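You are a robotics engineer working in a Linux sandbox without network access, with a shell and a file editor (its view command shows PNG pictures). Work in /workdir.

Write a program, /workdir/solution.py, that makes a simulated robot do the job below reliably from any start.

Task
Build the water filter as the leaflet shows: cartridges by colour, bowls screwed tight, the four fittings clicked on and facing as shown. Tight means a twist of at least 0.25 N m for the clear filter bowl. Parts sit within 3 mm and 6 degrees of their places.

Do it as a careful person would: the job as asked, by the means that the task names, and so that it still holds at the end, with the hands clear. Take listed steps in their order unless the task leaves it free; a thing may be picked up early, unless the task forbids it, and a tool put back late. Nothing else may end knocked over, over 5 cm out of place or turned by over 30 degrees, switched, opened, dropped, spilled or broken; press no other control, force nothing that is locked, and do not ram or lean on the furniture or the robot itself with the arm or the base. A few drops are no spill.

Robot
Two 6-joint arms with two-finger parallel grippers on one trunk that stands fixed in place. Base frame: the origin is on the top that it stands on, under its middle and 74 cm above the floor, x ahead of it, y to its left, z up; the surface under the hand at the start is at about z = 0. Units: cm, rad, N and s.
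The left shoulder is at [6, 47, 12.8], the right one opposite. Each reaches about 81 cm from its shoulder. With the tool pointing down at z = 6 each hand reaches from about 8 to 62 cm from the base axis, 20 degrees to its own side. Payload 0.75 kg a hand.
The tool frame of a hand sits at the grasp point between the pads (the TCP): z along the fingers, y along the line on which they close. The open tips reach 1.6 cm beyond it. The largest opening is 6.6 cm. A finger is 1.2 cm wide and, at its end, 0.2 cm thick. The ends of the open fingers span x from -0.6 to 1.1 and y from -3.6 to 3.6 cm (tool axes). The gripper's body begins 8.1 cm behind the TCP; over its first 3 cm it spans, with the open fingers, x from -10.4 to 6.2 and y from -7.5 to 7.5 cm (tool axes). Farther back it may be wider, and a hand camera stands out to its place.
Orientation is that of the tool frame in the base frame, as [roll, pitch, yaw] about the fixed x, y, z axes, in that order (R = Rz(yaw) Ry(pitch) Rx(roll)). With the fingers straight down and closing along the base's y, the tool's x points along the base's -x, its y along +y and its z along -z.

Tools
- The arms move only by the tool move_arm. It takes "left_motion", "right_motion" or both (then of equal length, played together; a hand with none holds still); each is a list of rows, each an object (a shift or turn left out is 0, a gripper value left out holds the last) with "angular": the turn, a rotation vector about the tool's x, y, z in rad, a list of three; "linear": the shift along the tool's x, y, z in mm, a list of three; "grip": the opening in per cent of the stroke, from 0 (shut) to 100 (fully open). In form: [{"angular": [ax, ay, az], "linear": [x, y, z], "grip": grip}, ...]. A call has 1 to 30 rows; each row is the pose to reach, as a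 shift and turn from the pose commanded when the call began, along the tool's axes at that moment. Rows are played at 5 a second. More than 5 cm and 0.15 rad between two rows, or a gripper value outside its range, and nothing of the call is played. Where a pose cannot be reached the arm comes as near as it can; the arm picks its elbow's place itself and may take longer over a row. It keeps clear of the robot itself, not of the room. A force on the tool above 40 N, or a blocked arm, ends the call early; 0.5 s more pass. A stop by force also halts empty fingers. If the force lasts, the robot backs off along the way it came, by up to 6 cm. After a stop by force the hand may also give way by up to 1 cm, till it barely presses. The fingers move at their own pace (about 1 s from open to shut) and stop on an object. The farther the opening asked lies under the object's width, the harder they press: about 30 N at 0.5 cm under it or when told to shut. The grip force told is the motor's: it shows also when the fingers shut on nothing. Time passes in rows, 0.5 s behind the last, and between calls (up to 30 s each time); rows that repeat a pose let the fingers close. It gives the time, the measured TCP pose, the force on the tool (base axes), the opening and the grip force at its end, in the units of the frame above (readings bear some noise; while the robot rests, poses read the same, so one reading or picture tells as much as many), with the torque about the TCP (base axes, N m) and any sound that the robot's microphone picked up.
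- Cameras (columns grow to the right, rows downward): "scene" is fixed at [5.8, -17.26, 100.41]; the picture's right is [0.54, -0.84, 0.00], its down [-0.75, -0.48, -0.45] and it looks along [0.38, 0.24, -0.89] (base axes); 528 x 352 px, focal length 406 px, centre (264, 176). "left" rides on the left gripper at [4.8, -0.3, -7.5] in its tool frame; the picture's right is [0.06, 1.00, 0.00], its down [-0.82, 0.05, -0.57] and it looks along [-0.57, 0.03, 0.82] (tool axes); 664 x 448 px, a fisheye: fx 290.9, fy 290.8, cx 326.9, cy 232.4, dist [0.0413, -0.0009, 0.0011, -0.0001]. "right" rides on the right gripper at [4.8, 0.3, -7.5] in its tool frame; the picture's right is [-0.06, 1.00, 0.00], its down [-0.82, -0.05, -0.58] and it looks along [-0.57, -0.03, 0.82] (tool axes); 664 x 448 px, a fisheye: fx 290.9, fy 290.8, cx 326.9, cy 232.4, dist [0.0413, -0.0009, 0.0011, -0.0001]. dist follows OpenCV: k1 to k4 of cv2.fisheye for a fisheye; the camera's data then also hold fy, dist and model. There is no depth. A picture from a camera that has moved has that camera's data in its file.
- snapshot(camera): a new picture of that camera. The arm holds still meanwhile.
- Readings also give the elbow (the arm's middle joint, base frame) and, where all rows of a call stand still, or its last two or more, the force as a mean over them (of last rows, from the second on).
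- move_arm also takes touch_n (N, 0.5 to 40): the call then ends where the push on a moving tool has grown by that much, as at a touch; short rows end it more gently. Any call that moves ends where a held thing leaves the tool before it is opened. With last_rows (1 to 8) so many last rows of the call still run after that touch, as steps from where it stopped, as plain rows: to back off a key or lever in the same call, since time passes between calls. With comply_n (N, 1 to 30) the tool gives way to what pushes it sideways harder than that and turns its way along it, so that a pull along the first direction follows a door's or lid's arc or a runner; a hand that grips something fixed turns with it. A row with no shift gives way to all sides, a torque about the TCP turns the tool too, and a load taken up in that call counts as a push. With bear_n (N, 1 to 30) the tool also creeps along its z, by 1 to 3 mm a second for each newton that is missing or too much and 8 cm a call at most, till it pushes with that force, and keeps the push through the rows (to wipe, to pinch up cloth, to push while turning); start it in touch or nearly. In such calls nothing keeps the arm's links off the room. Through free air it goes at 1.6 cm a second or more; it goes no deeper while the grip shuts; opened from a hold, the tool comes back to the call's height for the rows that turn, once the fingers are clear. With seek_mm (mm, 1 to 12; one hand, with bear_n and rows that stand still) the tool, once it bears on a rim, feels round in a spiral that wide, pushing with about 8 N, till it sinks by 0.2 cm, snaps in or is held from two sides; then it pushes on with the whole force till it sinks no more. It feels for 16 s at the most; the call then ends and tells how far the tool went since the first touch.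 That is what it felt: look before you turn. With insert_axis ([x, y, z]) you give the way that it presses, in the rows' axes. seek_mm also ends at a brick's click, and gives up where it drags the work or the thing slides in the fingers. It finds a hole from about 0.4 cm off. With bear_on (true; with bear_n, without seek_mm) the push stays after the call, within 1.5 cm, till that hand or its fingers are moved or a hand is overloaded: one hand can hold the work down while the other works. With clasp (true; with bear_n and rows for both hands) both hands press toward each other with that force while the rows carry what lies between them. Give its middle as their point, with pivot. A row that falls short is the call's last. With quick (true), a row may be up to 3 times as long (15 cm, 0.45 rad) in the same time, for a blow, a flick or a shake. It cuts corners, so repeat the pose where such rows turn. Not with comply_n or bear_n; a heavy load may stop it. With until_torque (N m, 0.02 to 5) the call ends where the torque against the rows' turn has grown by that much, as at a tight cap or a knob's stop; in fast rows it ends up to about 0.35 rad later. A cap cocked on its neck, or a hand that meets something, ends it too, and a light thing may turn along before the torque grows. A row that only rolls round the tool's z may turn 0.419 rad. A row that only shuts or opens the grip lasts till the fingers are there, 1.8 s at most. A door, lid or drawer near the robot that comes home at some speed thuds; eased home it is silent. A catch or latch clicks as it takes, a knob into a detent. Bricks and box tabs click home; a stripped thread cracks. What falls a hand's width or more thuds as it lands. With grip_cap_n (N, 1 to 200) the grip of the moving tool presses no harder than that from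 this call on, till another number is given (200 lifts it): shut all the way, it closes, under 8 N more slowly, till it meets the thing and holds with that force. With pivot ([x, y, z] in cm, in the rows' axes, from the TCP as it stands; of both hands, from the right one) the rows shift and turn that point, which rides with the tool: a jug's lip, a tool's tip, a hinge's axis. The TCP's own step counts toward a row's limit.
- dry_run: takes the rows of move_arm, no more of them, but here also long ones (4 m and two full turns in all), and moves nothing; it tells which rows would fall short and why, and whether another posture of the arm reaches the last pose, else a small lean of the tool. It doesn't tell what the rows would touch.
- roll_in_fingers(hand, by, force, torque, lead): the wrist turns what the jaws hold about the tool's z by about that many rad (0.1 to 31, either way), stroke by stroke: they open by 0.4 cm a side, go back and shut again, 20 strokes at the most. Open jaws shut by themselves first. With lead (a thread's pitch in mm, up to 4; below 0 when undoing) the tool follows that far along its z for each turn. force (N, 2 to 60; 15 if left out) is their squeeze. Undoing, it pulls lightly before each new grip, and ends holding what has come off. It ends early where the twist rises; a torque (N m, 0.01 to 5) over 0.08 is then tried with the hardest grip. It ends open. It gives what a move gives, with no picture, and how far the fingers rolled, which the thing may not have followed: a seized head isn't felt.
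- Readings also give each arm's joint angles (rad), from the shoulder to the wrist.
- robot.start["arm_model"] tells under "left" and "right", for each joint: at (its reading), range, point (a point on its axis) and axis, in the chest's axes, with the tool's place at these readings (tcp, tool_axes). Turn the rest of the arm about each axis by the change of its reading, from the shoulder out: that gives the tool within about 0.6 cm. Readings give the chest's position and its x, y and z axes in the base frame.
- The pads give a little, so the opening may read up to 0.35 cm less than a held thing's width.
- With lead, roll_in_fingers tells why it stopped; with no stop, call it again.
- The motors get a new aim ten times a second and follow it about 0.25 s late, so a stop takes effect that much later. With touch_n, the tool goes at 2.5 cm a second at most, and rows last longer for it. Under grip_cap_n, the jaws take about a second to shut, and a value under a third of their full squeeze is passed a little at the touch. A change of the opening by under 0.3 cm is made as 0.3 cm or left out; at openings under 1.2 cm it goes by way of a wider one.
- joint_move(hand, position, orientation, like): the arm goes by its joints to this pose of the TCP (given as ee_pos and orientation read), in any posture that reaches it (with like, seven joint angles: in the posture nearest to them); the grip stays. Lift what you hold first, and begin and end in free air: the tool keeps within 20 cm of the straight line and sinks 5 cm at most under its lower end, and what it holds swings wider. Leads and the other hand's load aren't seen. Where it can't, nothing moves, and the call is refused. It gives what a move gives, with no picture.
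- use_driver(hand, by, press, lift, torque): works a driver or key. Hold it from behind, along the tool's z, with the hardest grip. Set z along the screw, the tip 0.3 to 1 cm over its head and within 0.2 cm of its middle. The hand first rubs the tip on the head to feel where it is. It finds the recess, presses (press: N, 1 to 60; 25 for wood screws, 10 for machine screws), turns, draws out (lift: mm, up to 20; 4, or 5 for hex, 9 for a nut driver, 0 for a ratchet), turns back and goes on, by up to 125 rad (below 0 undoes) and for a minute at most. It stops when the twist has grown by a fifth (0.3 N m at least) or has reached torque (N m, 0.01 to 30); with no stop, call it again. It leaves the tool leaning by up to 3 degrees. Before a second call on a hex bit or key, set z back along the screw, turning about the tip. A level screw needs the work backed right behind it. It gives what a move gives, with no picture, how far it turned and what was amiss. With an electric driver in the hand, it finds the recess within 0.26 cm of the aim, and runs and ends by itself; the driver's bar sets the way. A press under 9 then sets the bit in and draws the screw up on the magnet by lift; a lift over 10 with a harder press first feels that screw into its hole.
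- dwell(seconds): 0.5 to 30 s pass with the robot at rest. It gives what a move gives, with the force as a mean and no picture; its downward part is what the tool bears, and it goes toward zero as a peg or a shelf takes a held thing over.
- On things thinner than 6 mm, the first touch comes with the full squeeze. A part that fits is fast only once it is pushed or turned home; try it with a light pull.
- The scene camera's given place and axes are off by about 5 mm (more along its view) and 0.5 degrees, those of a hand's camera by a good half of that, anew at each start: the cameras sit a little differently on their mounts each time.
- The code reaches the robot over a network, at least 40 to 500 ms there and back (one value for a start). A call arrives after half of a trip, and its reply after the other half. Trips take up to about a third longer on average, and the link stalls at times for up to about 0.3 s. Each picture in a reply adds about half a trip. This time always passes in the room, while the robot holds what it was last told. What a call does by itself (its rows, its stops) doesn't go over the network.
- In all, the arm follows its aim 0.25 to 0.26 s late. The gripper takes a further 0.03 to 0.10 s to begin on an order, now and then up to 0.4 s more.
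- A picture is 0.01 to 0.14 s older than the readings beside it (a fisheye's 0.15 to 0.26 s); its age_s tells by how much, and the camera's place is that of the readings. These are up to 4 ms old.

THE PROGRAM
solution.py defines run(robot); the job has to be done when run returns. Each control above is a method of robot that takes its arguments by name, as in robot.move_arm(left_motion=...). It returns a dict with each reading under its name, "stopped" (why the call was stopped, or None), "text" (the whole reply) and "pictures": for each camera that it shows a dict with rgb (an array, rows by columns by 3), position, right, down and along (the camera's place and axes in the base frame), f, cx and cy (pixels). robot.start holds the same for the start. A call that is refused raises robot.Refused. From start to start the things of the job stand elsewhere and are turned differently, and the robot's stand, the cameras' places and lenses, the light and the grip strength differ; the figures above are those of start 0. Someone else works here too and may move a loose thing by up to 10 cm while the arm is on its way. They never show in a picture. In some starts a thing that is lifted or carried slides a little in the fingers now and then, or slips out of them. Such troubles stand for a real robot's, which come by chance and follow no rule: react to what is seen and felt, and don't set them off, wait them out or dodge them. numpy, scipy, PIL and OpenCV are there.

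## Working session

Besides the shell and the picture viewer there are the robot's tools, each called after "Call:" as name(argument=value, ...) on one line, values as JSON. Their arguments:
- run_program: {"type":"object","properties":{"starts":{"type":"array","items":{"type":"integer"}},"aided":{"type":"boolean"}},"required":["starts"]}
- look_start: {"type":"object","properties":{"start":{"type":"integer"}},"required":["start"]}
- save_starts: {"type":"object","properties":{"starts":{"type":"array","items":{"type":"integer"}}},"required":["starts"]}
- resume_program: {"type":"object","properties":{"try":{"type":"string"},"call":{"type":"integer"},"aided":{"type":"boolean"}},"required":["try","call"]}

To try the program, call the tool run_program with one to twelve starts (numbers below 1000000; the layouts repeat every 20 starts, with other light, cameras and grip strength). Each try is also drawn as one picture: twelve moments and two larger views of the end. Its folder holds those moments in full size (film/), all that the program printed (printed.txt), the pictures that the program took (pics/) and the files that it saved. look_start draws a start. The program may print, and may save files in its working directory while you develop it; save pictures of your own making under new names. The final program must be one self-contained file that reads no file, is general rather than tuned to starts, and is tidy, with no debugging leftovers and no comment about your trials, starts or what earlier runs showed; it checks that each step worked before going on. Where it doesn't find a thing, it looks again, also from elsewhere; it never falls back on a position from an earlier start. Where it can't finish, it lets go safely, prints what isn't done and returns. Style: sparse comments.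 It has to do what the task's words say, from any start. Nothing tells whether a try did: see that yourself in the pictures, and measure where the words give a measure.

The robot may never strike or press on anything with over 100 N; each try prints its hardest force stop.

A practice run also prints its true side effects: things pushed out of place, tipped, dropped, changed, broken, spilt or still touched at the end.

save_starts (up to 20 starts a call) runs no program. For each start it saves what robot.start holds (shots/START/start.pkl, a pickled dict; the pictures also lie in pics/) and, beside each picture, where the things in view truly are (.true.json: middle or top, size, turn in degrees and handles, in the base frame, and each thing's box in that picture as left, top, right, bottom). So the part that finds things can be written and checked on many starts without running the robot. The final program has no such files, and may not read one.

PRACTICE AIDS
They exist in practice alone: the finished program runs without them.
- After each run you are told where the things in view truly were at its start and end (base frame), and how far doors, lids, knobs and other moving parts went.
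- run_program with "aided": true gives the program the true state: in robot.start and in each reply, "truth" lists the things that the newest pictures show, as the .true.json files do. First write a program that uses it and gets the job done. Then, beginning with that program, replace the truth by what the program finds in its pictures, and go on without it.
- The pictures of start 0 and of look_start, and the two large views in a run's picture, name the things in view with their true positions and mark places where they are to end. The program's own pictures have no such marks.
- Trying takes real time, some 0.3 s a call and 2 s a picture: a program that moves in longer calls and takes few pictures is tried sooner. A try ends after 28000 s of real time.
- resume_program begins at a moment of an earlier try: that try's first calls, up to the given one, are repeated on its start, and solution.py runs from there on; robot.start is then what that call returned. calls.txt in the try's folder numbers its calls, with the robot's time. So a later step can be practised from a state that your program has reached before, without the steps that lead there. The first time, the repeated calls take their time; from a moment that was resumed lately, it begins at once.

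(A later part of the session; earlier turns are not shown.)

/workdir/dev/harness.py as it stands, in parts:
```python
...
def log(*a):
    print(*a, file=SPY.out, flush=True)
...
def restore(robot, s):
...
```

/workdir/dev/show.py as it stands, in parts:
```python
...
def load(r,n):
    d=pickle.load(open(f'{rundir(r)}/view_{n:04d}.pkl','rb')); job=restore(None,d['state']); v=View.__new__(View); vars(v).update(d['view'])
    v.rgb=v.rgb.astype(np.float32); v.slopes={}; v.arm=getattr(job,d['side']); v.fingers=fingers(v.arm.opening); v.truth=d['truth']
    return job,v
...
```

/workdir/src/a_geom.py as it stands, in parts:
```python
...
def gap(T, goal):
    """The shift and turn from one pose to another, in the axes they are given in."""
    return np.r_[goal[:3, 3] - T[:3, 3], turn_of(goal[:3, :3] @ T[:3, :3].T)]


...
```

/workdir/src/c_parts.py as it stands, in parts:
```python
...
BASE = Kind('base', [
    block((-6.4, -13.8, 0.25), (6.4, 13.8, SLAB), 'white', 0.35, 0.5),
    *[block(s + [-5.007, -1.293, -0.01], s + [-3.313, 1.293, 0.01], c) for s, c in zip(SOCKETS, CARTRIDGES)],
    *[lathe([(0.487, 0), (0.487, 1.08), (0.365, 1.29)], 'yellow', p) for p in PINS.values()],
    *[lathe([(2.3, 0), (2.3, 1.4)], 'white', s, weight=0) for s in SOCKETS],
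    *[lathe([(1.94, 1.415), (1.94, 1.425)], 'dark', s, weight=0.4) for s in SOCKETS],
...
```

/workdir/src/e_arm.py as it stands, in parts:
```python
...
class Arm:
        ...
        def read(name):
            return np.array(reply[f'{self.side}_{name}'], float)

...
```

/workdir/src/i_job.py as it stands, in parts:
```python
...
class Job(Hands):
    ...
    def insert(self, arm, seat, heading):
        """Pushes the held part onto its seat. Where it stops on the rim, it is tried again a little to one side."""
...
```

```bash
cd /workdir
for s in 1 2 3 4 5 6 7 8 9 10 11 12; do echo "--- $s"; grep -E "^  # .*\[" runs/027_start$s/log.txt | grep -E "stopped|heard|left the|slip|fell" | grep -v "heard: snap$" | sed -E 's/\[[0-9.]+s ([0-9]+)\]/t\1/; s/F \[.*\] T \[[^]]*\]//; s/\| stopped.*//; s/stops so far.*//' | cut -c1-260 | grep -v "torque against" | head -12; done
```

```text
--- 1
  # 407 t734 move_arm 28 {'until_torque': 0.4} [37.56, 5.88, 12.27]  o 5.38 26.5 stopped in row 17 (left hand): the torque grew by the amount asked; the commanded pose is now the measured one stopped in row 17 (left hand): the torque grew by the amount asked; 
  # 414 t744 move_arm 28 {'until_torque': 0.4} [37.97, 5.81, 12.77]  o 5.34 26.8 stopped in row 3 (left hand): the torque grew by the amount asked; the commanded pose is now the measured one stopped in row 3 (left hand): the torque grew by the amount asked; th
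  # 493 t922 move_arm 28 {'until_torque': 0.4} [37.46, -3.08, 12.01]  o 5.28 25.8 stopped in row 18 (right hand): the torque grew by the amount asked; the commanded pose is now the measured one stopped in row 18 (right hand): the torque grew by the amount aske
  # 500 t934 move_arm 28 {'until_torque': 0.4} [37.31, -2.97, 12.13]  o 5.34 26.5 stopped in row 3 (right hand): the torque grew by the amount asked; the commanded pose is now the measured one stopped in row 3 (right hand): the torque grew by the amount asked;
  # 577 t1108 move_arm 28 {'until_torque': 0.4} [37.29, -11.62, 12.33]  o 5.31 26.7 stopped in row 15 (right hand): the torque grew by the amount asked; the commanded pose is now the measured one stopped in row 15 (right hand): the torque grew by the amount as
  # 584 t1118 move_arm 28 {'until_torque': 0.4} [37.04, -11.63, 12.42]  o 5.38 26.7 stopped in row 3 (right hand): the torque grew by the amount asked; the commanded pose is now the measured one stopped in row 3 (right hand): the torque grew by the amount aske
--- 2
  # 416 t767 move_arm 28 {'until_torque': 0.4} [41.77, 7.42, 12.71]  o 5.31 32.4 stopped in row 12 (left hand): the torque grew by the amount asked; the commanded pose is now the measured one stopped in row 12 (left hand): the torque grew by the amount asked; 
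  # 423 t778 move_arm 28 {'until_torque': 0.4} [42.3, 7.59, 12.85]  o 5.25 30.7 stopped in row 3 (left hand): the torque grew by the amount asked; the commanded pose is now the measured one stopped in row 3 (left hand): the torque grew by the amount asked; the
  # 506 t966 move_arm 25 {'until_torque': 0.4} [42.43, -0.7, 12.37]  o 5.34 32.8 stopped in row 17 (right hand): the torque grew by the amount asked; the commanded pose is now the measured one stopped in row 17 (right hand): the torque grew by the amount asked
  # 513 t976 move_arm 25 {'until_torque': 0.4} [42.13, -0.66, 12.63]  o 5.38 32.9 stopped in row 2 (right hand): the torque grew by the amount asked; the commanded pose is now the measured one stopped in row 2 (right hand): the torque grew by the amount asked;
  # 601 t1166 move_arm 24 {'until_torque': 0.4} [42.27, -9.31, 12.65]  o 5.34 33.6 stopped in row 3 (right hand): the torque grew by the amount asked; the commanded pose is now the measured one stopped in row 3 (right hand): the torque grew by the amount asked
  # 608 t1175 move_arm 24 {'until_torque': 0.4} [42.27, -9.39, 12.57]  o 5.38 32.9 stopped in row 3 (right hand): the torque grew by the amount asked; the commanded pose is now the measured one stopped in row 3 (right hand): the torque grew by the amount asked
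--- 3
  # 442 t828 move_arm 24 {'until_torque': 0.4} [37.16, 4.51, 12.25]  o 5.26 33.5 stopped in row 21 (right hand): the torque grew by the amount asked; the commanded pose is now the measured one stopped in row 21 (right hand): the torque grew by the amount asked
  # 449 t841 move_arm 24 {'until_torque': 0.4} [36.97, 4.73, 12.57]  o 5.26 32.8 stopped in row 3 (right hand): the torque grew by the amount asked; the commanded pose is now the measured one stopped in row 3 (right hand): the torque grew by the amount asked; 
  # 524 t1025 move_arm 28 {'until_torque': 0.4} [36.94, -3.95, 12.22]  o 5.26 32.6 stopped in row 20 (right hand): the torque grew by the amount asked; the commanded pose is now the measured one stopped in row 20 (right hand): the torque grew by the amount ask
  # 531 t1037 move_arm 28 {'until_torque': 0.4} [36.88, -3.87, 12.67]  o 5.38 32.6 stopped in row 3 (right hand): the torque grew by the amount asked; the commanded pose is now the measured one stopped in row 3 (right hand): the torque grew by the amount asked
  # 606 t1218 move_arm 28 {'until_torque': 0.4} [36.74, -12.39, 12.53]  o 5.26 32.2 stopped in row 15 (right hand): the torque grew by the amount asked; the commanded pose is now the measured one stopped in row 15 (right hand): the torque grew by the amount as
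  # 613 t1229 move_arm 28 {'until_torque': 0.4} [36.68, -12.28, 12.33]  o 5.35 32.6 stopped in row 3 (right hand): the torque grew by the amount asked; the commanded pose is now the measured one stopped in row 3 (right hand): the torque grew by the amount aske
--- 4
  # 528 t1030 move_arm 28 {'until_torque': 0.4} [42.65, 8.89, 12.43]  o 5.34 26.7 stopped in row 9 (left hand): the torque grew by the amount asked; the commanded pose is now the measured one stopped in row 9 (left hand): the torque grew by the amount asked; t
  # 535 t1041 move_arm 28 {'until_torque': 0.4} [42.98, 9.04, 12.28]  o 5.3 25.6 stopped in row 3 (left hand): the torque grew by the amount asked; the commanded pose is now the measured one stopped in row 3 (left hand): the torque grew by the amount asked; th
  # 617 t1242 move_arm 26 {'until_torque': 0.4} [41.88, 0.38, 13.04]  o 5.37 26.7 stopped in row 8 (right hand): the torque grew by the amount asked; the commanded pose is now the measured one stopped in row 8 (right hand): the torque grew by the amount asked;
  # 630 t1275 move_arm 26 {'until_torque': 0.4} [40.59, 1.51, 12.6]  o 4.73 24.5 stopped in row 3 (right hand): the torque grew by the amount asked; the commanded pose is now the measured one stopped in row 3 (right hand): the torque grew by the amount asked; 
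  # 637 t1286 move_arm 26 {'until_torque': 0.4} [40.9, 1.44, 12.48]  o 4.79 25.6 stopped in row 3 (right hand): the torque grew by the amount asked; the commanded pose is now the measured one stopped in row 3 (right hand): the torque grew by the amount asked; 
--- 5
  # 389 t704 move_arm 23 {'until_torque': 0.4} [38.44, 4.79, 13.75]  o 5.28 31.3 stopped in row 6 (right hand): the torque grew by the amount asked; the commanded pose is now the measured one stopped in row 6 (right hand): the torque grew by the amount asked; 
  # 396 t712 move_arm 23 {'until_torque': 0.4} [38.48, 4.77, 13.62]  o 5.33 31.1 stopped in row 3 (right hand): the torque grew by the amount asked; the commanded pose is now the measured one stopped in row 3 (right hand): the torque grew by the amount asked; 
  # 469 t879 move_arm 28 {'until_torque': 0.4} [38.17, -3.77, 12.78]  o 5.33 31.3 stopped in row 20 (right hand): the torque grew by the amount asked; the commanded pose is now the measured one stopped in row 20 (right hand): the torque grew by the amount aske
  # 476 t890 move_arm 28 {'until_torque': 0.4} [38.36, -3.37, 13.48]  o 5.35 30.8 stopped in row 3 (right hand): the torque grew by the amount asked; the commanded pose is now the measured one stopped in row 3 (right hand): the torque grew by the amount asked;
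  # 556 t1064 move_arm 28 {'until_torque': 0.4} [38.18, -11.99, 12.39]  o 5.28 30.9 stopped in row 18 (right hand): the torque grew by the amount asked; the commanded pose is now the measured one stopped in row 18 (right hand): the torque grew by the amount as
  # 563 t1075 move_arm 28 {'until_torque': 0.4} [38.21, -11.8, 12.79]  o 5.33 31.1 stopped in row 3 (right hand): the torque grew by the amount asked; the commanded pose is now the measured one stopped in row 3 (right hand): the torque grew by the amount asked
--- 6
  # 424 t818 move_arm 28 {'until_torque': 0.4} [42.47, 8.77, 12.72]  o 5.35 25.9 stopped in row 16 (left hand): the torque grew by the amount asked; the commanded pose is now the measured one stopped in row 16 (left hand): the torque grew by the amount asked; 
  # 431 t830 move_arm 28 {'until_torque': 0.4} [42.71, 8.91, 12.16]  o 5.28 24.0 stopped in row 4 (left hand): the torque grew by the amount asked; the commanded pose is now the measured one stopped in row 4 (left hand): the torque grew by the amount asked; th
  # 515 t1024 move_arm 24 {'until_torque': 0.4} [43.2, -1.91, 11.77]  o 5.28 23.9 stopped in row 23 (right hand): the torque grew by the amount asked; the commanded pose is now the measured one stopped in row 23 (right hand): the torque grew by the amount aske
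  # 522 t1037 move_arm 24 {'until_torque': 0.4} [42.73, -1.36, 12.85]  o 5.37 25.9 stopped in row 3 (right hand): the torque grew by the amount asked; the commanded pose is now the measured one stopped in row 3 (right hand): the torque grew by the amount asked
  # 610 t1231 move_arm 25 {'until_torque': 0.4} [42.26, -10.19, 12.18]  o 5.33 25.3 stopped in row 18 (right hand): the torque grew by the amount asked; the commanded pose is now the measured one stopped in row 18 (right hand): the torque grew by the amount as
  # 617 t1244 move_arm 25 {'until_torque': 0.4} [42.12, -9.41, 12.7]  o 5.28 23.9 stopped in row 4 (right hand): the torque grew by the amount asked; the commanded pose is now the measured one stopped in row 4 (right hand): the torque grew by the amount asked;
--- 7
  # 256 t420 joint_move 0 {'hand': 'left'} [17.49, 31.03, 3.63]  o 2.21 0.2 stopped (left hand): the force on the tool passed its limit at 52 N (the readings are from after the stop); the commanded pose is now the measured one 
  # 257 t421 joint_move 0 {'hand': 'left'} [17.49, 31.03, 3.62]  o 2.18 0.1 stopped (left hand): the force on the tool passed its limit at 48 N (the readings are from after the stop); the commanded pose is now the measured one 
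  # 258 t422 joint_move 0 {'hand': 'left'} [17.49, 31.03, 3.62]  o 2.21 0.0 stopped (left hand): the force on the tool passed its limit at 49 N (the readings are from after the stop); the commanded pose is now the measured one 
  # 259 t424 joint_move 0 {'hand': 'left'} [17.49, 31.03, 3.62]  o 2.18 0.0 stopped (left hand): the force on the tool passed its limit at 48 N (the readings are from after the stop); the commanded pose is now the measured one 
  # 616 t1016 move_arm 28 {'until_torque': 0.4} [36.93, 5.56, 12.39]  o 5.28 33.2 stopped in row 12 (left hand): the torque grew by the amount asked; the commanded pose is now the measured one 
  # 623 t1026 move_arm 28 {'until_torque': 0.4} [37.09, 5.71, 12.35]  o 5.25 31.7 stopped in row 3 (left hand): the torque grew by the amount asked; the commanded pose is now the measured one 
  # 701 t1200 move_arm 28 {'until_torque': 0.4} [37.43, -3.28, 12.63]  o 5.36 33.0 stopped in row 25 (right hand): the torque grew by the amount asked; the commanded pose is now the measured one 
  # 708 t1212 move_arm 28 {'until_torque': 0.4} [36.94, -3.36, 12.19]  o 5.33 32.0 stopped in row 3 (right hand): the torque grew by the amount asked; the commanded pose is now the measured one 
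  # 762 t1319 move_arm 28 {'until_torque': 0.4} [37.8, -12.26, 13.02]  o 5.28 33.3 stopped in row 24 (right hand): the torque grew by the amount asked; the commanded pose is now the measured one 
  # 769 t1331 move_arm 28 {'until_torque': 0.4} [37.6, -11.95, 12.92]  o 5.36 33.2 stopped in row 3 (right hand): the torque grew by the amount asked; the commanded pose is now the measured one 
  # 786 t1357 move_arm 10  [37.43, -12.2, 23.36]  o 0.0 26.1 stopped in row 8 (right hand): the held thing left the tool; the commanded pose is now the measured one 
--- 8
  # 61 t120 move_arm 6  [20.3, 14.09, 8.86]  o 0.0 24.8 stopped in row 5 (right hand): the held thing left the tool; the commanded pose is now the measured one stopped in row 5 (right hand): the held thing left the tool; the commanded pose is now the measured 
  # 76 t143 move_arm 6  [19.29, 14.57, 9.25]  o 0.0 24.6 stopped in row 6 (right hand): the held thing left the tool; the commanded pose is now the measured one stopped in row 6 (right hand): the held thing left the tool; the commanded pose is now the measured
  # 453 t807 move_arm 26 {'until_torque': 0.4} [37.47, 3.99, 13.63]  o 5.28 29.9 stopped in row 5 (right hand): the torque grew by the amount asked; the commanded pose is now the measured one stopped in row 5 (right hand): the torque grew by the amount asked; 
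  # 466 t836 move_arm 26 {'until_torque': 0.4} [37.03, 4.56, 13.62]  o 4.76 25.2 stopped in row 4 (right hand): the torque grew by the amount asked; the commanded pose is now the measured one stopped in row 4 (right hand): the torque grew by the amount asked; 
  # 473 t845 move_arm 26 {'until_torque': 0.4} [37.06, 4.46, 13.52]  o 4.76 25.1 stopped in row 4 (right hand): the torque grew by the amount asked; the commanded pose is now the measured one stopped in row 4 (right hand): the torque grew by the amount asked; 
  # 540 t926 move_arm 11  [38.47, -35.61, 11.05]  o 5.28 28.4 stopped in row 7 (right hand): the force on the tool passed its limit at 40 N (the readings are from after the stop); the commanded pose is now the measured one 
  # 742 t1240 move_arm 9  [36.82, -15.19, 21.36]  o 0.0 23.7 stopped in row 6 (right hand): the held thing left the tool; the commanded pose is now the measured one 
  # 782 t1299 move_arm 13  [30.19, -1.55, 10.94]  o 0.0 22.1  heard: snap | 
  # 902 t1458 move_arm 13  [31.14, 6.31, 8.57]  o 0.0 24.3  heard: snap | 
  # 941 t1522 move_arm 13  [29.19, -10.56, 8.21]  o 0.0 23.7  heard: snap | 
  # 999 t1601 move_arm 8  [25.3, -27.38, 5.81]  o 0.88 31.2 stopped in row 7 (right hand): the force on the tool passed its limit at 52 N (the readings are from after the stop); the commanded pose is now the measured one 
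--- 9
  # 332 t497 move_arm 11  [34.49, -19.19, 21.88]  o 0.0 25.6 stopped in row 7 (right hand): the held thing left the tool; the commanded pose is now the measured one stopped in row 7 (right hand): the held thing left the tool; the commanded pose is now the meas
  # 428 t689 move_arm 28 {'until_torque': 0.4} [33.76, 9.26, 12.31]  o 5.28 31.9 stopped in row 9 (left hand): the torque grew by the amount asked; the commanded pose is now the measured one stopped in row 9 (left hand): the torque grew by the amount asked; th
  # 435 t698 move_arm 28 {'until_torque': 0.4} [33.68, 9.26, 12.4]  o 5.34 32.8 stopped in row 3 (left hand): the torque grew by the amount asked; the commanded pose is now the measured one stopped in row 3 (left hand): the torque grew by the amount asked; the
  # 511 t856 move_arm 28 {'until_torque': 0.4} [33.55, 1.14, 12.72]  o 5.28 33.3 stopped in row 19 (right hand): the torque grew by the amount asked; the commanded pose is now the measured one stopped in row 19 (right hand): the torque grew by the amount asked
  # 518 t867 move_arm 28 {'until_torque': 0.4} [33.46, 1.17, 12.45]  o 5.28 30.7 stopped in row 6 (right hand): the torque grew by the amount asked; the commanded pose is now the measured one stopped in row 6 (right hand): the torque grew by the amount asked; 
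  # 598 t1028 move_arm 28 {'until_torque': 0.4} [33.96, -7.6, 12.62]  o 5.34 32.6 stopped in row 16 (right hand): the torque grew by the amount asked; the commanded pose is now the measured one stopped in row 16 (right hand): the torque grew by the amount aske
  # 605 t1037 move_arm 28 {'until_torque': 0.4} [33.8, -7.52, 12.55]  o 5.38 33.4 stopped in row 3 (right hand): the torque grew by the amount asked; the commanded pose is now the measured one stopped in row 3 (right hand): the torque grew by the amount asked;
--- 10
  # 226 t403 move_arm 10  [43.72, 34.93, 17.12]  o 0.0 18.8 stopped in row 5 (left hand): the held thing left the tool; the commanded pose is now the measured one stopped in row 5 (left hand): the held thing left the tool; the commanded pose is now the measure
  # 473 t874 move_arm 28 {'until_torque': 0.4} [41.93, 9.95, 12.47]  o 5.34 33.1 stopped in row 11 (left hand): the torque grew by the amount asked; the commanded pose is now the measured one stopped in row 11 (left hand): the torque grew by the amount asked; 
  # 480 t884 move_arm 28 {'until_torque': 0.4} [41.96, 9.96, 12.49]  o 5.3 32.7 stopped in row 3 (left hand): the torque grew by the amount asked; the commanded pose is now the measured one stopped in row 3 (left hand): the torque grew by the amount asked; the
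  # 538 t1006 move_arm 24 {'until_torque': 0.4} [42.4, 1.25, 12.73]  o 5.27 31.3 stopped in row 20 (right hand): the torque grew by the amount asked; the commanded pose is now the measured one stopped in row 20 (right hand): the torque grew by the amount asked
  # 545 t1018 move_arm 24 {'until_torque': 0.4} [41.91, 1.02, 12.66]  o 5.34 33.2 stopped in row 3 (right hand): the torque grew by the amount asked; the commanded pose is now the measured one stopped in row 3 (right hand): the torque grew by the amount asked;
  # 565 t1055 move_arm 11  [41.72, 2.03, 21.09]  o 0.85 0.0 stopped in row 6 (left hand): the held thing left the tool; the commanded pose is now the measured one stopped in row 6 (left hand): the held thing left the tool; the commanded pose is now the measure
  # 656 t1216 move_arm 11  [29.54, 5.29, 22.05]  o 0.0 23.7 stopped in row 7 (right hand): the held thing left the tool; the commanded pose is now the measured one stopped in row 7 (right hand): the held thing left the tool; the commanded pose is now the measu
  # 735 t1402 move_arm 28 {'until_torque': 0.4} [41.47, -6.75, 12.71]  o 5.27 32.6 stopped in row 23 (right hand): the torque grew by the amount asked; the commanded pose is now the measured one stopped in row 23 (right hand): the torque grew by the amount ask
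  # 742 t1413 move_arm 28 {'until_torque': 0.4} [41.76, -7.26, 12.3]  o 5.27 30.5 stopped in row 3 (right hand): the torque grew by the amount asked; the commanded pose is now the measured one stopped in row 3 (right hand): the torque grew by the amount asked;
--- 11
  # 60 t150 move_arm 25  [22.06, 17.33, 10.94]  o 0.0 0.1 stopped in row 1 (right hand): the held thing left the tool; the commanded pose is now the measured one stopped in row 1 (right hand): the held thing left the tool; the commanded pose is now the measure
  # 266 t542 joint_move 0 {'hand': 'left'} [22.68, 32.26, 3.28]  o 2.21 0.1 stopped (left hand): the force on the tool passed its limit at 41 N (the readings are from after the stop); the commanded pose is now the measured one 
  # 267 t543 joint_move 0 {'hand': 'left'} [22.69, 32.26, 3.28]  o 2.21 0.1 stopped (left hand): the force on the tool passed its limit at 40 N (the readings are from after the stop); the commanded pose is now the measured one 
  # 508 t1013 move_arm 11  [42.65, -21.8, 20.47]  o 0.0 26.5 stopped in row 6 (right hand): the held thing left the tool; the commanded pose is now the measured one 
  # 601 t1250 move_arm 28 {'until_torque': 0.4} [41.26, 6.38, 12.7]  o 5.34 32.7 stopped in row 15 (left hand): the torque grew by the amount asked; the commanded pose is now the measured one 
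  # 608 t1263 move_arm 28 {'until_torque': 0.4} [41.28, 6.42, 12.31]  o 5.26 31.7 stopped in row 3 (left hand): the torque grew by the amount asked; the commanded pose is now the measured one 
  # 670 t1409 move_arm 27 {'until_torque': 0.4} [41.48, -1.79, 12.84]  o 5.33 32.8 stopped in row 6 (right hand): the torque grew by the amount asked; the commanded pose is now the measured one 
  # 677 t1420 move_arm 27 {'until_torque': 0.4} [41.55, -1.86, 12.96]  o 5.33 32.8 stopped in row 3 (right hand): the torque grew by the amount asked; the commanded pose is now the measured one 
  # 696 t1457 move_arm 10  [39.83, -1.57, 18.19]  o 5.26 33.1 stopped in row 9 (right hand): the force on the tool passed its limit at 40 N (the readings are from after the stop); the commanded pose is now the measured one 
  # 698 t1460 move_arm 13  [40.57, -1.53, 14.39]  o 5.29 32.8 stopped in row 6 (right hand): the force on the tool passed its limit at 40 N (the readings are from after the stop); the commanded pose is now the measured one 
  # 699 t1463 move_arm 10  [39.21, -2.44, 22.8]  o 0.0 23.6 stopped in row 7 (right hand): the held thing left the tool; the commanded pose is now the measured one 
  # 897 t1816 move_arm 14  [37.65, 3.23, 15.55]  o 3.13 33.1 stopped in row 12 (left hand): the force on the tool passed its limit at 50 N (the readings are from after the stop); the commanded pose is now the measured one 
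--- 12
  # 142 t273 joint_move 0 {'hand': 'left'} [18.9, 30.37, 3.12]  o 2.21 0.0 stopped (left hand): the force on the tool passed its limit at 42 N (the readings are from after the stop); the commanded pose is now the measured one 
  # 143 t275 joint_move 0 {'hand': 'left'} [18.92, 30.36, 3.12]  o 2.21 0.1 stopped (left hand): the force on the tool passed its limit at 40 N (the readings are from after the stop); the commanded pose is now the measured one 
  # 479 t883 move_arm 28 {'until_torque': 0.4} [37.49, 4.17, 12.69]  o 5.33 30.7 stopped in row 10 (left hand): the torque grew by the amount asked; the commanded pose is now the measured one 
  # 486 t893 move_arm 28 {'until_torque': 0.4} [37.92, 4.27, 12.3]  o 5.28 28.6 stopped in row 3 (left hand): the torque grew by the amount asked; the commanded pose is now the measured one 
  # 506 t925 move_arm 11  [39.82, -33.78, 20.98]  o 0.0 23.7 stopped in row 6 (right hand): the held thing left the tool; the commanded pose is now the measured one 
  # 567 t1038 move_arm 28 {'until_torque': 0.4} [38.09, -3.61, 12.29]  o 5.33 31.5 stopped in row 4 (right hand): the torque grew by the amount asked; the commanded pose is now the measured one 
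  # 574 t1048 move_arm 28 {'until_torque': 0.4} [37.95, -3.34, 12.32]  o 5.28 29.6 stopped in row 3 (right hand): the torque grew by the amount asked; the commanded pose is now the measured one 
  # 594 t1078 move_arm 10  [37.75, -3.7, 22.37]  o 0.0 23.6 stopped in row 6 (right hand): the held thing left the tool; the commanded pose is now the measured one 
  # 716 t1321 move_arm 28 {'until_torque': 0.4} [39.64, -12.69, 12.48]  o 5.28 28.8 stopped in row 15 (right hand): the torque grew by the amount asked; the commanded pose is now the measured one 
  # 723 t1331 move_arm 28 {'until_torque': 0.4} [39.46, -12.67, 12.4]  o 5.28 31.4 stopped in row 3 (right hand): the torque grew by the amount asked; the commanded pose is now the measured one 
  # 771 t1398 move_arm 13  [32.39, -0.09, 10.94]  o 0.0 21.3  heard: snap | 
  # 842 t1503 move_arm 13  [31.83, 6.18, 8.41]  o 0.0 24.1  heard: snap | 
```

```bash
cd /workdir && for s in 1 2 3 4 5 6 7 8 9 10 11 12; do echo "--- $s"; grep -E "seated \(.*seal ring|!! .*ring" runs/027_start$s/log.txt | sed -E 's/seal ring\[[^]]*\]//' | cut -c1-120 | head -6; done
```

```text
--- 1
73 seated (left  [ 2.4 -8.6  2.6]) -> [ 0.05 -0.1  -0.07]
100 seated (left  [2.4 0.  2.6]) -> [-0.04 -0.04 -0.08]
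120 seated (left  [2.4 8.6 2.6]) -> [ 0.06  0.03 -0.08]
--- 2
69 seated (left  [ 2.4 -8.6  2.6]) -> [-0.   -0.1  -0.07]
112 seated (left  [2.4 0.  2.6]) -> [ 0.02 -0.01 -0.09]
133 seated (left  [2.4 8.6 2.6]) -> [ 0.01  0.03 -0.07]
--- 3
64 seated (left  [ 2.4 -8.6  2.6]) -> [ 0.03 -0.02 -0.07]
!! 112 align: Trouble the seal ring would not line up
142 seated (left  [2.4 0.  2.6]) -> [ 0.05 -0.01 -0.09]
167 seated (left  [2.4 8.6 2.6]) -> [-0.02 -0.07 -0.08]
--- 4
69 seated (left  [ 2.4 -8.6  2.6]) -> [ 0.1  -0.2   0.39]
77 seated (left  [ 2.4 -8.6  2.6]) -> [ 0.04 -0.1   0.65]
!! 99 pick: Lost the fingers missed the seal ring
138 seated (left  [ 2.4 -8.6  2.6]) -> [-0.01 -0.04  0.26]
148 seated (left  [ 2.4 -8.6  2.6]) -> [-0.01 -0.04  0.26]
!! 164 pick: Lost the seal ring is not where it was
--- 5
69 seated (left  [ 2.4 -8.6  2.6]) -> [ 0.07 -0.39  0.25]
79 seated (left  [ 2.4 -8.6  2.6]) -> [ 0.08 -0.01 -0.08]
99 seated (left  [2.4 0.  2.6]) -> [-0.01 -0.01 -0.11]
120 seated (left  [2.4 8.6 2.6]) -> [ 0.09  0.05 -0.09]
--- 6
69 seated (left  [ 2.4 -8.6  2.6]) -> [ 0.01 -0.09  0.72]
78 seated (left  [ 2.4 -8.6  2.6]) -> [ 0.07 -0.15  0.12]
104 seated (left  [2.4 0.  2.6]) -> [ 0.04 -0.07  0.59]
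112 seated (left  [2.4 0.  2.6]) -> [ 0.1  -0.02 -0.11]
132 seated (left  [2.4 8.6 2.6]) -> [ 0.06  0.05 -0.11]
--- 7
86 seated (left  [ 2.4 -8.6  2.6]) -> [ 0.04 -0.11  0.68]
96 seated (left  [ 2.4 -8.6  2.6]) -> [ 0.05 -0.09  0.67]
!! 116 pick: Lost the fingers missed the seal ring
159 seated (left  [ 2.4 -8.6  2.6]) -> [-0.   -0.02  0.27]
167 seated (left  [ 2.4 -8.6  2.6]) -> [ 0.03 -0.01  0.27]
!! 178 pick: Lost the seal ring is not where it was
--- 8
!! 61 travel: Lost the seal ring left the fingers
!! 76 travel: Lost the seal ring left the fingers
!! 81 pick: Lost the seal ring is not where it was
!! 86 pick: Lost the seal ring is not where it was
!! 89 fit: Trouble the seal ring could not be fitted
!! 93 pick: Lost the seal ring is not where it was
--- 9
82 seated (left  [ 2.4 -8.6  2.6]) -> [ 0.02 -0.03 -0.06]
105 seated (left  [2.4 0.  2.6]) -> [ 0.02  0.07 -0.09]
!! 131 fit: Trouble the seal ring could not be fitted
--- 10
68 seated (left  [ 2.4 -8.6  2.6]) -> [-0.05 -0.11 -0.08]
91 seated (left  [2.4 0.  2.6]) -> [ 0.01 -0.03  0.68]
98 seated (left  [2.4 0.  2.6]) -> [ 0.01 -0.    0.59]
!! 115 pick: Lost the fingers missed the seal ring
152 seated (left  [2.4 0.  2.6]) -> [-0.04 -0.    0.27]
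159 seated (left  [2.4 0.  2.6]) -> [-0.04 -0.01  0.29]
--- 11
!! 60 travel: Lost the seal ring left the fingers
88 seated (left  [ 2.4 -8.6  2.6]) -> [ 0.01 -0.07  0.74]
96 seated (left  [ 2.4 -8.6  2.6]) -> [ 0.03 -0.08  0.71]
!! 120 pick: Lost the fingers missed the seal ring
!! 174 align: Trouble the seal ring would not line up
!! 184 fit: Trouble the seal ring could not be fitted
--- 12
68 seated (right  [ 2.4 -8.6  2.6]) -> [ 0.02 -0.03 -0.08]
92 seated (left  [2.4 0.  2.6]) -> [ 0.05 -0.06  0.6 ]
102 seated (left  [2.4 0.  2.6]) -> [ 0.04 -0.05  0.62]
!! 123 pick: Lost the fingers missed the seal ring
158 seated (left  [2.4 0.  2.6]) -> [0.04 0.   0.28]
167 seated (left  [2.4 0.  2.6]) -> [ 0.04 -0.01  0.28]
```

```bash
cd /workdir && cat > dev/lg.sh <<'E'
#!/bin/bash
# lg.sh RUN_start FROM TO [width]: compact log between two calls
awk -v a=$2 -v b=$3 '/^  # /{n=$2} n>=a && n<=b' /workdir/runs/$1/log.txt | sed -E "s/\[[0-9.]+s ([0-9]+)\]/t\1/; s/; the commanded.*//; s/stops so far.*//; s/0 \{'hand': '(left|right)'\}/\1/; s/ +/ /g; s/\[ /[/g" | cut -c1-${4:-170}
E
chmod +x dev/lg.sh; dev/lg.sh 027_start8 44 95 | grep -v "joint_move\|0.00 0" | head -90; python3 dev/show.py 027_start8 49 53 59 63 66 70 74 78 81 86 -s 0.6 -c 4
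```

```text
 # 44 t100 move_arm 30 [18.17, 12.41, 15.06] F [0.5, -16.8, -3.0] T [0.29, 0.15, 0.09] o 2.24 0.1 
 # 45 t104 move_arm 13 [18.39, 14.85, 3.85] F [-0.2, -2.5, -1.3] T [0.14, -0.04, 0.12] o 2.24 0.1 
45 travel (right [19.07 15.04 4.87]) -> None
 # 46 t104 snapshot right 19
 fit 46 base 0.06 1 |x|=0.1 
 fit 46 seal ring 0.99 146 |x|=5.6 [2.31 -0.35 5.04 0.2 0.23 0. ]
48 settle ([20.92 14.75 5.88] 0.20) -> True
 # 49 t107 move_arm 6 [20.26, 14.62, 3.45] F [-0.2, -1.8, -0.7] T [0.24, 0.02, 0.2] o 2.24 0.0 
 # 50 t107 snapshot right 20
 fit 50 base 0.03 0 |x|=0.1 
 fit 50 seal ring 0.96 176 |x|=2.4 [1.19 -1.37 0.46 1.49 0.16 0. ]
52 settle ([21.21 14.41 4.47] 0.20) -> True
57 settle ([21.21 14.41 4.02] 0.08 [0. 0. 1.]) -> False
 # 58 t116 move_arm 3 {'grip_cap_n': 10} [20.59, 14.29, 3.46] F [-0.2, 4.0, 1.4] T [-0.01, 0.1, -0.03] o 0.36 9.9 
 # 59 t118 move_arm 7 [20.43, 14.26, 5.46] F [0.4, 12.2, 0.1] T [-0.25, 0.03, -0.24] o 0.36 10.7 
 # 60 t118 snapshot right 21
 fit 60 base 0.54 26 |x|=3.7 
 fit 60 seal ring 0.96 141 |x|=1.0 [-0.56 0.34 0.58 0.27 -0.04 -0.42]
60 watch (right) -> None
 held [23.52 12.69 4.34] hold [0.86 -2.63 1.68] tilt 0.3 truth ('red seal ring', [22.0, 13.5, 4.0], -84.0, 1)
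60 pick (right seal ring[23.28 12.7 2.75] 40.15 45) -> None
 # 61 t120 move_arm 6 [20.3, 14.09, 8.86] F [0.0, -8.9, -1.5] T [0.23, 0.0, 0.16] o 0.0 24.8 stopped in row 5 (right hand): the held thing left the tool
!! 61 travel: Lost the seal ring left the fingers
 # 63 t125 move_arm 18 [18.16, 5.17, 19.41] F [3.2, 8.1, 3.7] T [-0.21, 0.12, 0.08] o 0.0 24.0 
63 travel (right [19.39 4.71 19.5 ]) -> None
 # 64 t125 snapshot right 22
 fit 64 seal ring 0.94 132 |x|=2.0 [-0.49 -0.46 1.85 0.17 -0.27 0. ]
64 refind (right seal ring[23.4 12.45 7.71]) -> seal ring[22.75 13.96 2.18]
64 plan (seal ring[22.75 13.96 2.18] [2.4 -8.6 2.6] 2.25 100) -> (right 45 49.77 -0.23)
 # 65 t131 move_arm 22 [19.51, 15.27, 4.4] F [-0.2, 4.7, -1.5] T [0.15, 0.04, 0.09] o 2.32 0.0 
65 travel (right [20.43 15.31 5.41]) -> None
 # 66 t131 snapshot right 23
 fit 66 base 0.37 10 |x|=0.2 
 fit 66 seal ring 0.89 217 |x|=1.9 [-0.22 -0.33 0.55 1.5 0.91 0. ]
68 settle ([20.25 15.04 5.52] 0.20) -> True
 # 69 t134 move_arm 6 [19.43, 14.87, 3.26] F [0.6, 8.0, -0.2] T [-0.25, -0.2, -0.13] o 2.28 0.1 
 # 70 t134 snapshot right 24
 fit 70 base 0.31 5 |x|=0.4 
 fit 70 seal ring 0.81 150 |x|=0.2 [0.05 0.02 -0.02 0.16 -0.16 0. ]
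70 settle ([20.26 15.04 4. ] 0.20) -> True
72 settle ([20.26 15.04 3.55] 0.08 [0. 0. 1.]) -> True
 # 73 t139 move_arm 3 {'grip_cap_n': 10} [19.42, 14.95, 3.11] F [-0.3, 4.1, -0.3] T [0.14, 0.08, 0.08] o 0.48 10.6 
 # 74 t141 move_arm 7 [19.41, 14.78, 5.2] F [0.6, 9.3, -0.8] T [-0.11, 0.05, -0.1] o 0.48 10.4 
 # 75 t141 snapshot right 25
 fit 75 base 0.29 12 |x|=0.4 
 fit 75 seal ring 0.96 121 |x|=0.4 [0.22 0.04 -0. 0.25 0.15 0.1 ]
75 watch (right) -> None
 held [22.58 13.46 4.38] hold [0.68 -2.64 1.28] tilt 0.5 truth ('red seal ring', [21.0, 14.2, 4.1], -86.0, 1)
75 pick (right seal ring[22.59 13.71 2.29] 49.77 45) -> None
 # 76 t143 move_arm 6 [19.29, 14.57, 9.25] F [-0.3, 1.0, 0.9] T [0.2, 0.11, 0.13] o 0.0 24.6 stopped in row 6 (right hand): the held thing left the tool
!! 76 travel: Lost the seal ring left the fingers
 # 78 t148 move_arm 19 [17.03, 4.85, 19.11] F [2.7, 13.8, 4.8] T [-0.13, 0.12, 0.02] o 0.0 24.6 
78 travel (right [18.39 4.4 19.5 ]) -> None
 # 79 t148 snapshot right 26
 fit 79 base 0.24 2 |x|=0.3 
 fit 79 seal ring 0.81 113 |x|=0.4 [0.17 0.05 0.07 0.02 -0.3 0. ]
79 refind (right seal ring[22.5 13.15 8.35]) -> seal ring[21.15 13.61 1.83]
79 plan (seal ring[21.15 13.61 1.83] [2.4 -8.6 2.6] 2.25 100) -> (right 45 39.77 -0.23)
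 # 80 t154 move_arm 20 [18.18, 15.11, 3.86] F [-0.7, 14.1, -0.7] T [-0.27, 0.02, -0.21] o 2.32 0.1 
80 travel (right [19.09 15.34 5.05]) -> None
 # 81 t154 snapshot right 27
 fit 81 base 0.19 3 |x|=0.4 
 fit 81 seal ring 0.37 97 |x|=2.2 [0.16 0.13 -2.08 -0.34 -0.62 0. ]
!! 81 pick: Lost the seal ring is not where it was
 # 82 t156 move_arm 6 [18.2, 15.0, 7.02] F [-0.4, 2.1, -1.1] T [-0.16, -0.02, -0.06] o 2.32 0.1 
 # 83 t160 move_arm 18 [15.93, 5.25, 19.26] F [-1.8, -13.3, -7.8] T [0.33, 0.03, 0.0] o 2.32 0.0 
83 travel (right [17.24 4.82 19.5 ]) -> None
 # 84 t160 snapshot right 28
 fit 84 base 0.95 74 |x|=2.6 
 fit 84 seal ring 0.83 105 |x|=0.5 [0.18 0.01 -0.36 -0.08 -0.23 0. ]
84 refind (right seal ring[21.15 13.61 1.83]) -> seal ring[21.05 13.53 1.74]
84 plan (seal ring[21.05 13.53 1.74] [2.4 -8.6 2.6] 2.25 100) -> (right 45 39.62 -0.38)
 # 85 t166 move_arm 20 [17.7, 15.01, 4.28] F [0.8, 9.7, -1.3] T [0.09, 0.0, 0.07] o 2.32 0.1 
85 travel (right [19. 15.26 4.96]) -> None
 # 86 t166 snapshot right 29
 fit 86 base 0.36 5 |x|=0.9 
 fit 86 seal ring 0.43 106 |x|=1.6 [1.47 0.16 -0.28 -0.37 -0.52 0. ]
!! 86 pick: Lost the seal ring is not where it was
 # 87 t168 move_arm 5 [17.66, 14.97, 7.2] F [0.0, 6.3, 0.0] T [-0.32, 0.01, -0.2] o 2.32 0.0 
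 # 88 t172 move_arm 18 [15.57, 5.14, 19.55] F [-3.6, -13.3, -7.4] T [0.25, -0.15, -0.01] o 2.32 0.1 
88 travel (right [17.16 4.73 19.5 ]) -> None
 # 89 t172 snapshot right 30
 fit 89 base 0.97 75 |x|=1.0 
 fit 89 seal ring 0.84 107 |x|=0.6 [-0.05 0.31 -0.47 -0.07 -0.22 0. ]
89 refind (right seal ring[21.05 13.53 1.74]) -> seal ring[21.04 13.52 1.72]
!! 89 fit: Trouble the seal ring could not be fitted
SKIP 89 seal ring socket 3 the seal ring could not be fitted
 # 90 t179 move_arm 30 [23.25, -34.82, 25.45] F [2.9, 1.2, 1.7] T [-0.12, 0.16, 0.01] o 2.32 0.0 
90 travel (right [24. -36. 25.]) -> None
 # 91 t179 snapshot scene 31
```

View /workdir/v/a.png

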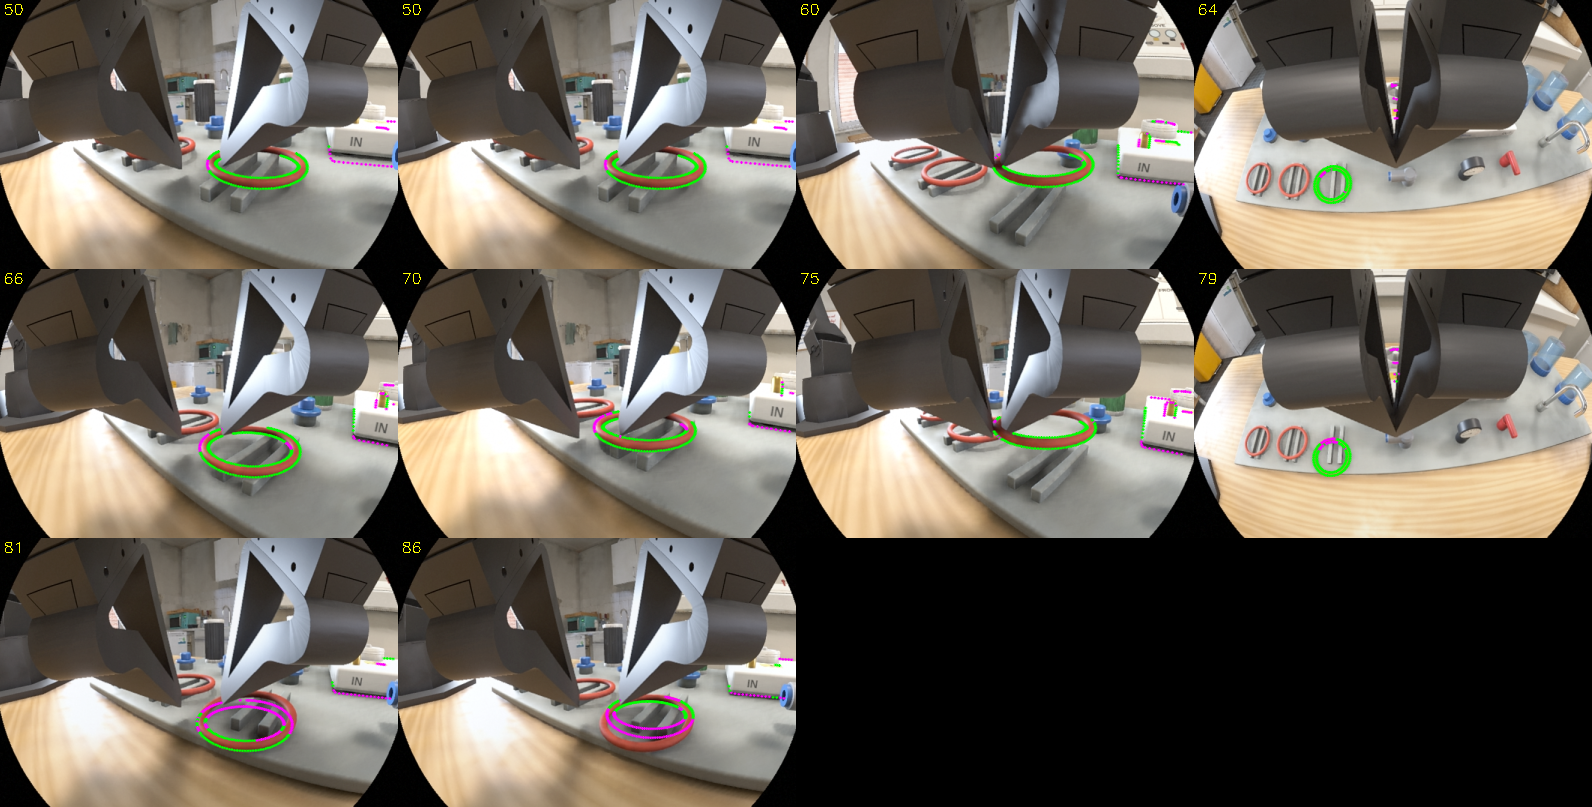

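```bash
cd /workdir && cat > /tmp/t.py <<'E'
import sys,re; sys.path.insert(0,'/workdir/dev')
from show import *
for s in range(1,13):
    r=f'027_start{s}'; L=open(f'runs/{r}/log.txt').read()
    fits=re.findall(r'fit (\d+) (base|fingers) (\S+) (\d+) \|x\|=(\S+)',L)
    print(s,'cal',' '.join(f'{a[2][1:]}/{float(a[4]):.0f}' for a in fits if int(a[0])<44 and a[1]=='base'),'| fing',' '.join(a[2][1:] for a in fits if a[1]=='fingers'))
    b=np.array([[float(x) for x in (a[0],a[2],a[3],a[4])] for a in fits if int(a[0])>44 and a[1]=='base'])
    print('    later: n',len(b),'failed',np.sum((b[:,1]<=.5)|(b[:,2]<=15)),'failed with count>15',np.sum((b[:,1]<=.5)&(b[:,2]>15)),'big',np.sum(b[:,3]>3))
    st=pickle.load(open(sorted(glob.glob(f'runs/{r}/ck_0*.pkl'))[0],'rb')); job=restore(None,st)
    for a in job.arms: print('    ',a.side,np.degrees(a.x[:6]).round(1),(a.x[6:8]*1e3).round(1),a.x[8:11],np.degrees(a.x[11:14]).round(1),a.x[14:17],np.degrees(a.x[17]).round(1),'mount',gap(a.told_mount,a.mount)[:3])
E
python3 /tmp/t.py
```

```text
1 cal .95/3 .96/1 .96/1 .98/2 .96/1 .94/1 .94/1 .86/1 .94/2 .98/1 .95/1 .98/1 .95/1 .97/0 .93/0 .84/1 .95/2 | fing .98 .95 .95 .98 .92 .91 .93 .00 .95 .96 .99
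    later: n 214 failed 15 failed with count>15 0 big 0
     left [-1.2 -0.3 -0.4  3.4  0.2  3.4] [-0.3 -1.7] [-0.06  0.07  0.18] [ 0.2  0.5 -0.1] [34.97 -2.7   1.14] -2.8 mount [ 0.24 -0.06  0.19]
     right [ 0.5 -0.1 -0.3  1.5 -1.8  0.1] [-0.4 -1.4] [-0.11 -0.03  0.1 ] [-0.1 -0.3 -0.1] [34.77 -1.86  1.2 ] -2.0 mount [ 0.85  0.15 -0.56]
2 cal .96/2 .95/1 .91/0 .95/1 .93/1 .95/1 .95/0 .82/1 .93/1 .98/2 .91/2 .98/1 .96/0 .94/1 .90/0 .81/1 .97/1 | fing .94 .00 .91 .99 .90 .98 .00 .00 .96 .88 .00
    later: n 200 failed 21 failed with count>15 0 big 0
     left [-0.2 -0.3  0.2  3.3  0.5 -2.2] [-0.2 -1.1] [-0.06  0.    0.09] [ 0.2 -0.1  0.1] [38.75 -1.39  1.01] 0.7 mount [-0.   -0.03 -0.14]
     right [ 0.   0.3 -0.  -0.5 -0.9  4.9] [-0.1 -0.5] [-0.05 -0.02  0.06] [-0.2 -0.3  0.3] [40.13 -0.66  0.95] 1.5 mount [ 0.08  0.16 -0.21]
3 cal .93/1 .94/1 .93/1 .91/1 .95/1 .96/1 .96/1 .80/0 .92/1 .97/1 .94/0 .99/1 .96/1 .95/1 .92/0 .80/0 .96/2 | fing .94 .97 .88 .95 .90 .98 .98 .98 .96 .91 .99
    later: n 180 failed 24 failed with count>15 0 big 0
     left [ 0.5  0.2  0.1 -0.4 -2.5  3.2] [-0.4 -0.7] [-0.07 -0.03  0.09] [ 0.2  0.1 -0.2] [34.72 -3.79  0.87] -0.5 mount [-0.07  0.06 -0.31]
     right [ 0.7  0.1 -0.1 -2.3 -0.7 -0.8] [-0.5 -0.6] [-0.09 -0.01  0.05] [-0.1  0.2 -0.1] [34.53 -3.69  1.05] -0.0 mount [-0.15 -0.03 -0.3 ]
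4 cal .86/1 .88/1 .92/1 .76/2 .88/1 .85/0 .98/0 .86/1 .90/1 .98/1 .95/1 .98/1 .93/0 .85/1 .82/0 .87/1 .96/1 | fing .98 .98 .97 .00 .91 .83 .96 .97 .90 .87 .93
    later: n 252 failed 94 failed with count>15 61 big 19
     left [-0.5  0.3 -0.7  0.9  0.5  1.5] [-0.1 -1.7] [-0.15 -0.01  0.11] [ 0.2  0.2 -0.1] [40.43  0.33  1.07] -1.6 mount [ 0.21 -0.07  0.06]
     right [-0.2  0.3 -0.1 -1.2  2.5  0.4] [-0.2 -1. ] [-0.06 -0.    0.04] [-0.2 -0.2 -0. ] [39.34 -0.13  0.99] -2.4 mount [0.05 0.15 0.02]
5 cal .88/1 .89/1 .93/1 .93/0 .93/1 .94/1 .96/0 .89/1 .95/2 .97/3 .90/1 .99/1 .96/1 .94/0 .92/1 .89/1 .93/1 | fing .92 .93 .99 .00 .92 .96 .99 .00 .94 .91 .97
    later: n 178 failed 20 failed with count>15 7 big 0
     left [ 0.8 -0.   0.4 -1.8 -0.4  0.7] [ 0.1 -0.9] [-0.02 -0.    0.07] [ 0.1 -0.1 -0.1] [35.61 -3.39  0.95] 1.2 mount [ 0.48 -0.2  -0.54]
     right [ 1.   0.3 -0.2 -5.8  0.8  0.9] [-0.7 -1.7] [-0.07  0.01  0.1 ] [ 0.1 -0.1 -0. ] [36.29 -4.22  1.08] 0.4 mount [-0.29  0.02 -0.04]
6 cal .96/2 .95/1 .94/1 .92/1 .94/1 .95/1 .97/1 .86/0 .93/0 .99/2 .94/1 .97/1 .93/1 .94/1 .91/0 .90/0 .96/1 | fing .98 .95 .85 .90 .90 .92 .91 .00 .93 .88 .93
    later: n 186 failed 24 failed with count>15 1 big 0
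     left [ 0.3  0.2 -0.1 -3.4 -0.4 -0.7] [-0.1 -0.7] [-0.06  0.07  0.09] [-0.   0.1 -0. ] [40.64  0.4   0.95] -0.6 mount [-0.26  0.12  0.07]
     right [ 0.7  0.4 -0.5 -3.  -2.4 -3.1] [-0.2 -1. ] [-0.04 -0.02  0.03] [-0.2  0.  -0.1] [41.06 -0.73  1.13] -1.8 mount [ 0.24  0.19 -0.17]
7 cal .97/1 .96/2 .94/3 .88/1 .95/2 .98/2 .96/0 .61/2 .43/5 .96/1 .30/3 .73/4 .76/4 .88/8 .87/2 .00/0 .20/4 | fing .97 .99 .89 .99 .90 .91 .72 .00 .91 .86 .98
    later: n 308 failed 160 failed with count>15 72 big 53
     left [ 0.4 -0.5  1.1 -0.9 -0.8  0.6] [-4.   0.1] [-0.06  0.06 -0.01] [-0. -0.  0.] [34.65 -2.99  1.32] 1.6 mount [ 0.28 -0.08 -0.51]
     right [-2.  -3.1  4.2  2.7 -1.5 -3.1] [-5.2  1.8] [ 0.3  -0.16 -0.01] [ 0.1  0.4 -0.8] [34.62 -5.49  0.99] 1.1 mount [ 0.21  0.19 -0.37]
8 cal .93/2 .95/3 .95/2 .92/2 .95/1 .95/2 .95/2 .90/3 .92/1 .97/2 .92/1 .99/1 .93/1 .95/1 .96/1 .63/3 .79/6 | fing .98 .91 .98 .00 .89 .85 .88 .00 .82 .94 .98
    later: n 242 failed 116 failed with count>15 29 big 32
     left [ 0.3 -0.3  0.6  2.3 -0.9 -4.6] [ 0.1 -1.7] [-0.15  0.07  0.22] [0.2 0.1 0.2] [34.32 -5.07  0.92] 0.6 mount [ 0.13 -0.17  0.02]
     right [ 0.1  0.4 -0.1 -4.1  0.4  2.5] [-4.3  0.4] [-0.1   0.09 -0.09] [-0.1 -0.   0.1] [35.83 -5.61  1.12] 0.2 mount [-0.09 -0.11 -0.03]
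9 cal .95/1 .94/1 .93/1 .93/2 .94/1 .95/1 .97/1 .88/1 .92/1 .98/1 .93/1 .98/1 .97/1 .93/1 .91/2 .85/1 .96/1 | fing .98 .95 .98 .97 .90 .94 .93 .00 .97 .87 .98
    later: n 187 failed 20 failed with count>15 1 big 1
     left [ 0.1  0.1 -0.2 -1.1  0.  -1. ] [-0.2 -1.5] [-0.06 -0.01  0.2 ] [ 0.2 -0.1  0. ] [31.64  0.57  0.94] 0.9 mount [-0.24  0.11 -0.04]
     right [-0.7  0.1 -0.1  0.7  1.7  1.8] [-0.3 -0.5] [-0.07  0.04  0.12] [-0.2 -0.1  0.2] [31.34  0.33  0.98] 0.1 mount [-0.16  0.12 -0.2 ]
10 cal .94/0 .95/2 .97/2 .96/1 .93/2 .96/1 .95/0 .80/1 .95/1 .98/1 .89/2 .98/2 .96/1 .95/1 .92/1 .82/0 .96/1 | fing .98 .98 .89 .96 .91 .96 .98 .00 .98 .95 .00
    later: n 246 failed 59 failed with count>15 24 big 19
     left [ 0.1 -0.   0.4 -0.8  0.1  0. ] [ 0.  -0.6] [-0.16  0.01  0.1 ] [ 0.2  0.  -0.1] [39.44  1.58  0.89] -1.1 mount [0.11 0.34 0.14]
     right [ 0.2  0.2 -0.4  1.3 -1.1  3.9] [-0.2 -0.7] [-0.09  0.03  0.07] [-0.  -0.1  0.2] [39.52  1.89  1.06] -0.5 mount [-0.17 -0.19 -0.14]
11 cal .97/2 .95/1 .93/1 .95/1 .94/1 .95/2 .96/0 .83/1 .95/2 .97/1 .88/2 .99/3 .95/0 .97/1 .93/1 .84/1 .96/2 | fing .99 .96 .87 .96 .90 .96 .93 .00 .96 .93 .99
    later: n 239 failed 98 failed with count>15 13 big 6
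     left [ 0.6  0.1  0.6 -3.   0.   2.5] [ 0.1 -0.9] [-0.13  0.07  0.11] [ 0.1  0.2 -0.2] [39.36 -2.07  0.81] 1.7 mount [-0.05  0.34 -0.18]
     right [-0.3  0.2 -0.2  1.   2.8 -5.2] [ 0.1 -0.8] [-0.06  0.04  0.07] [ 0.1 -0.2 -0.3] [38.52 -2.41  0.98] 1.6 mount [-0.18 -0.02  0.5 ]
12 cal .95/1 .94/0 .96/2 .96/2 .94/1 .94/2 .96/0 .86/1 .92/1 .98/2 .91/1 .98/1 .94/1 .94/0 .93/1 .90/1 .95/1 | fing .99 .98 .95 .98 .90 .96 .90 .00 .95 .91 .98
    later: n 220 failed 39 failed with count>15 4 big 13
     left [ 0.7  0.5 -0.8 -1.1  2.8 -0.2] [-1.1 -2.1] [-0.09 -0.02  0.14] [0.1 0.1 0. ] [34.88 -4.29  0.96] 1.1 mount [-0.16  0.39  0.19]
     right [-0.6  0.1 -0.1  3.5  0.2  2.9] [-0.3 -0.2] [-0.13  0.02  0.07] [ 0.  -0.2  0.2] [35.42 -3.22  0.95] 2.2 mount [-0.56 -0.01  0.4 ]
```

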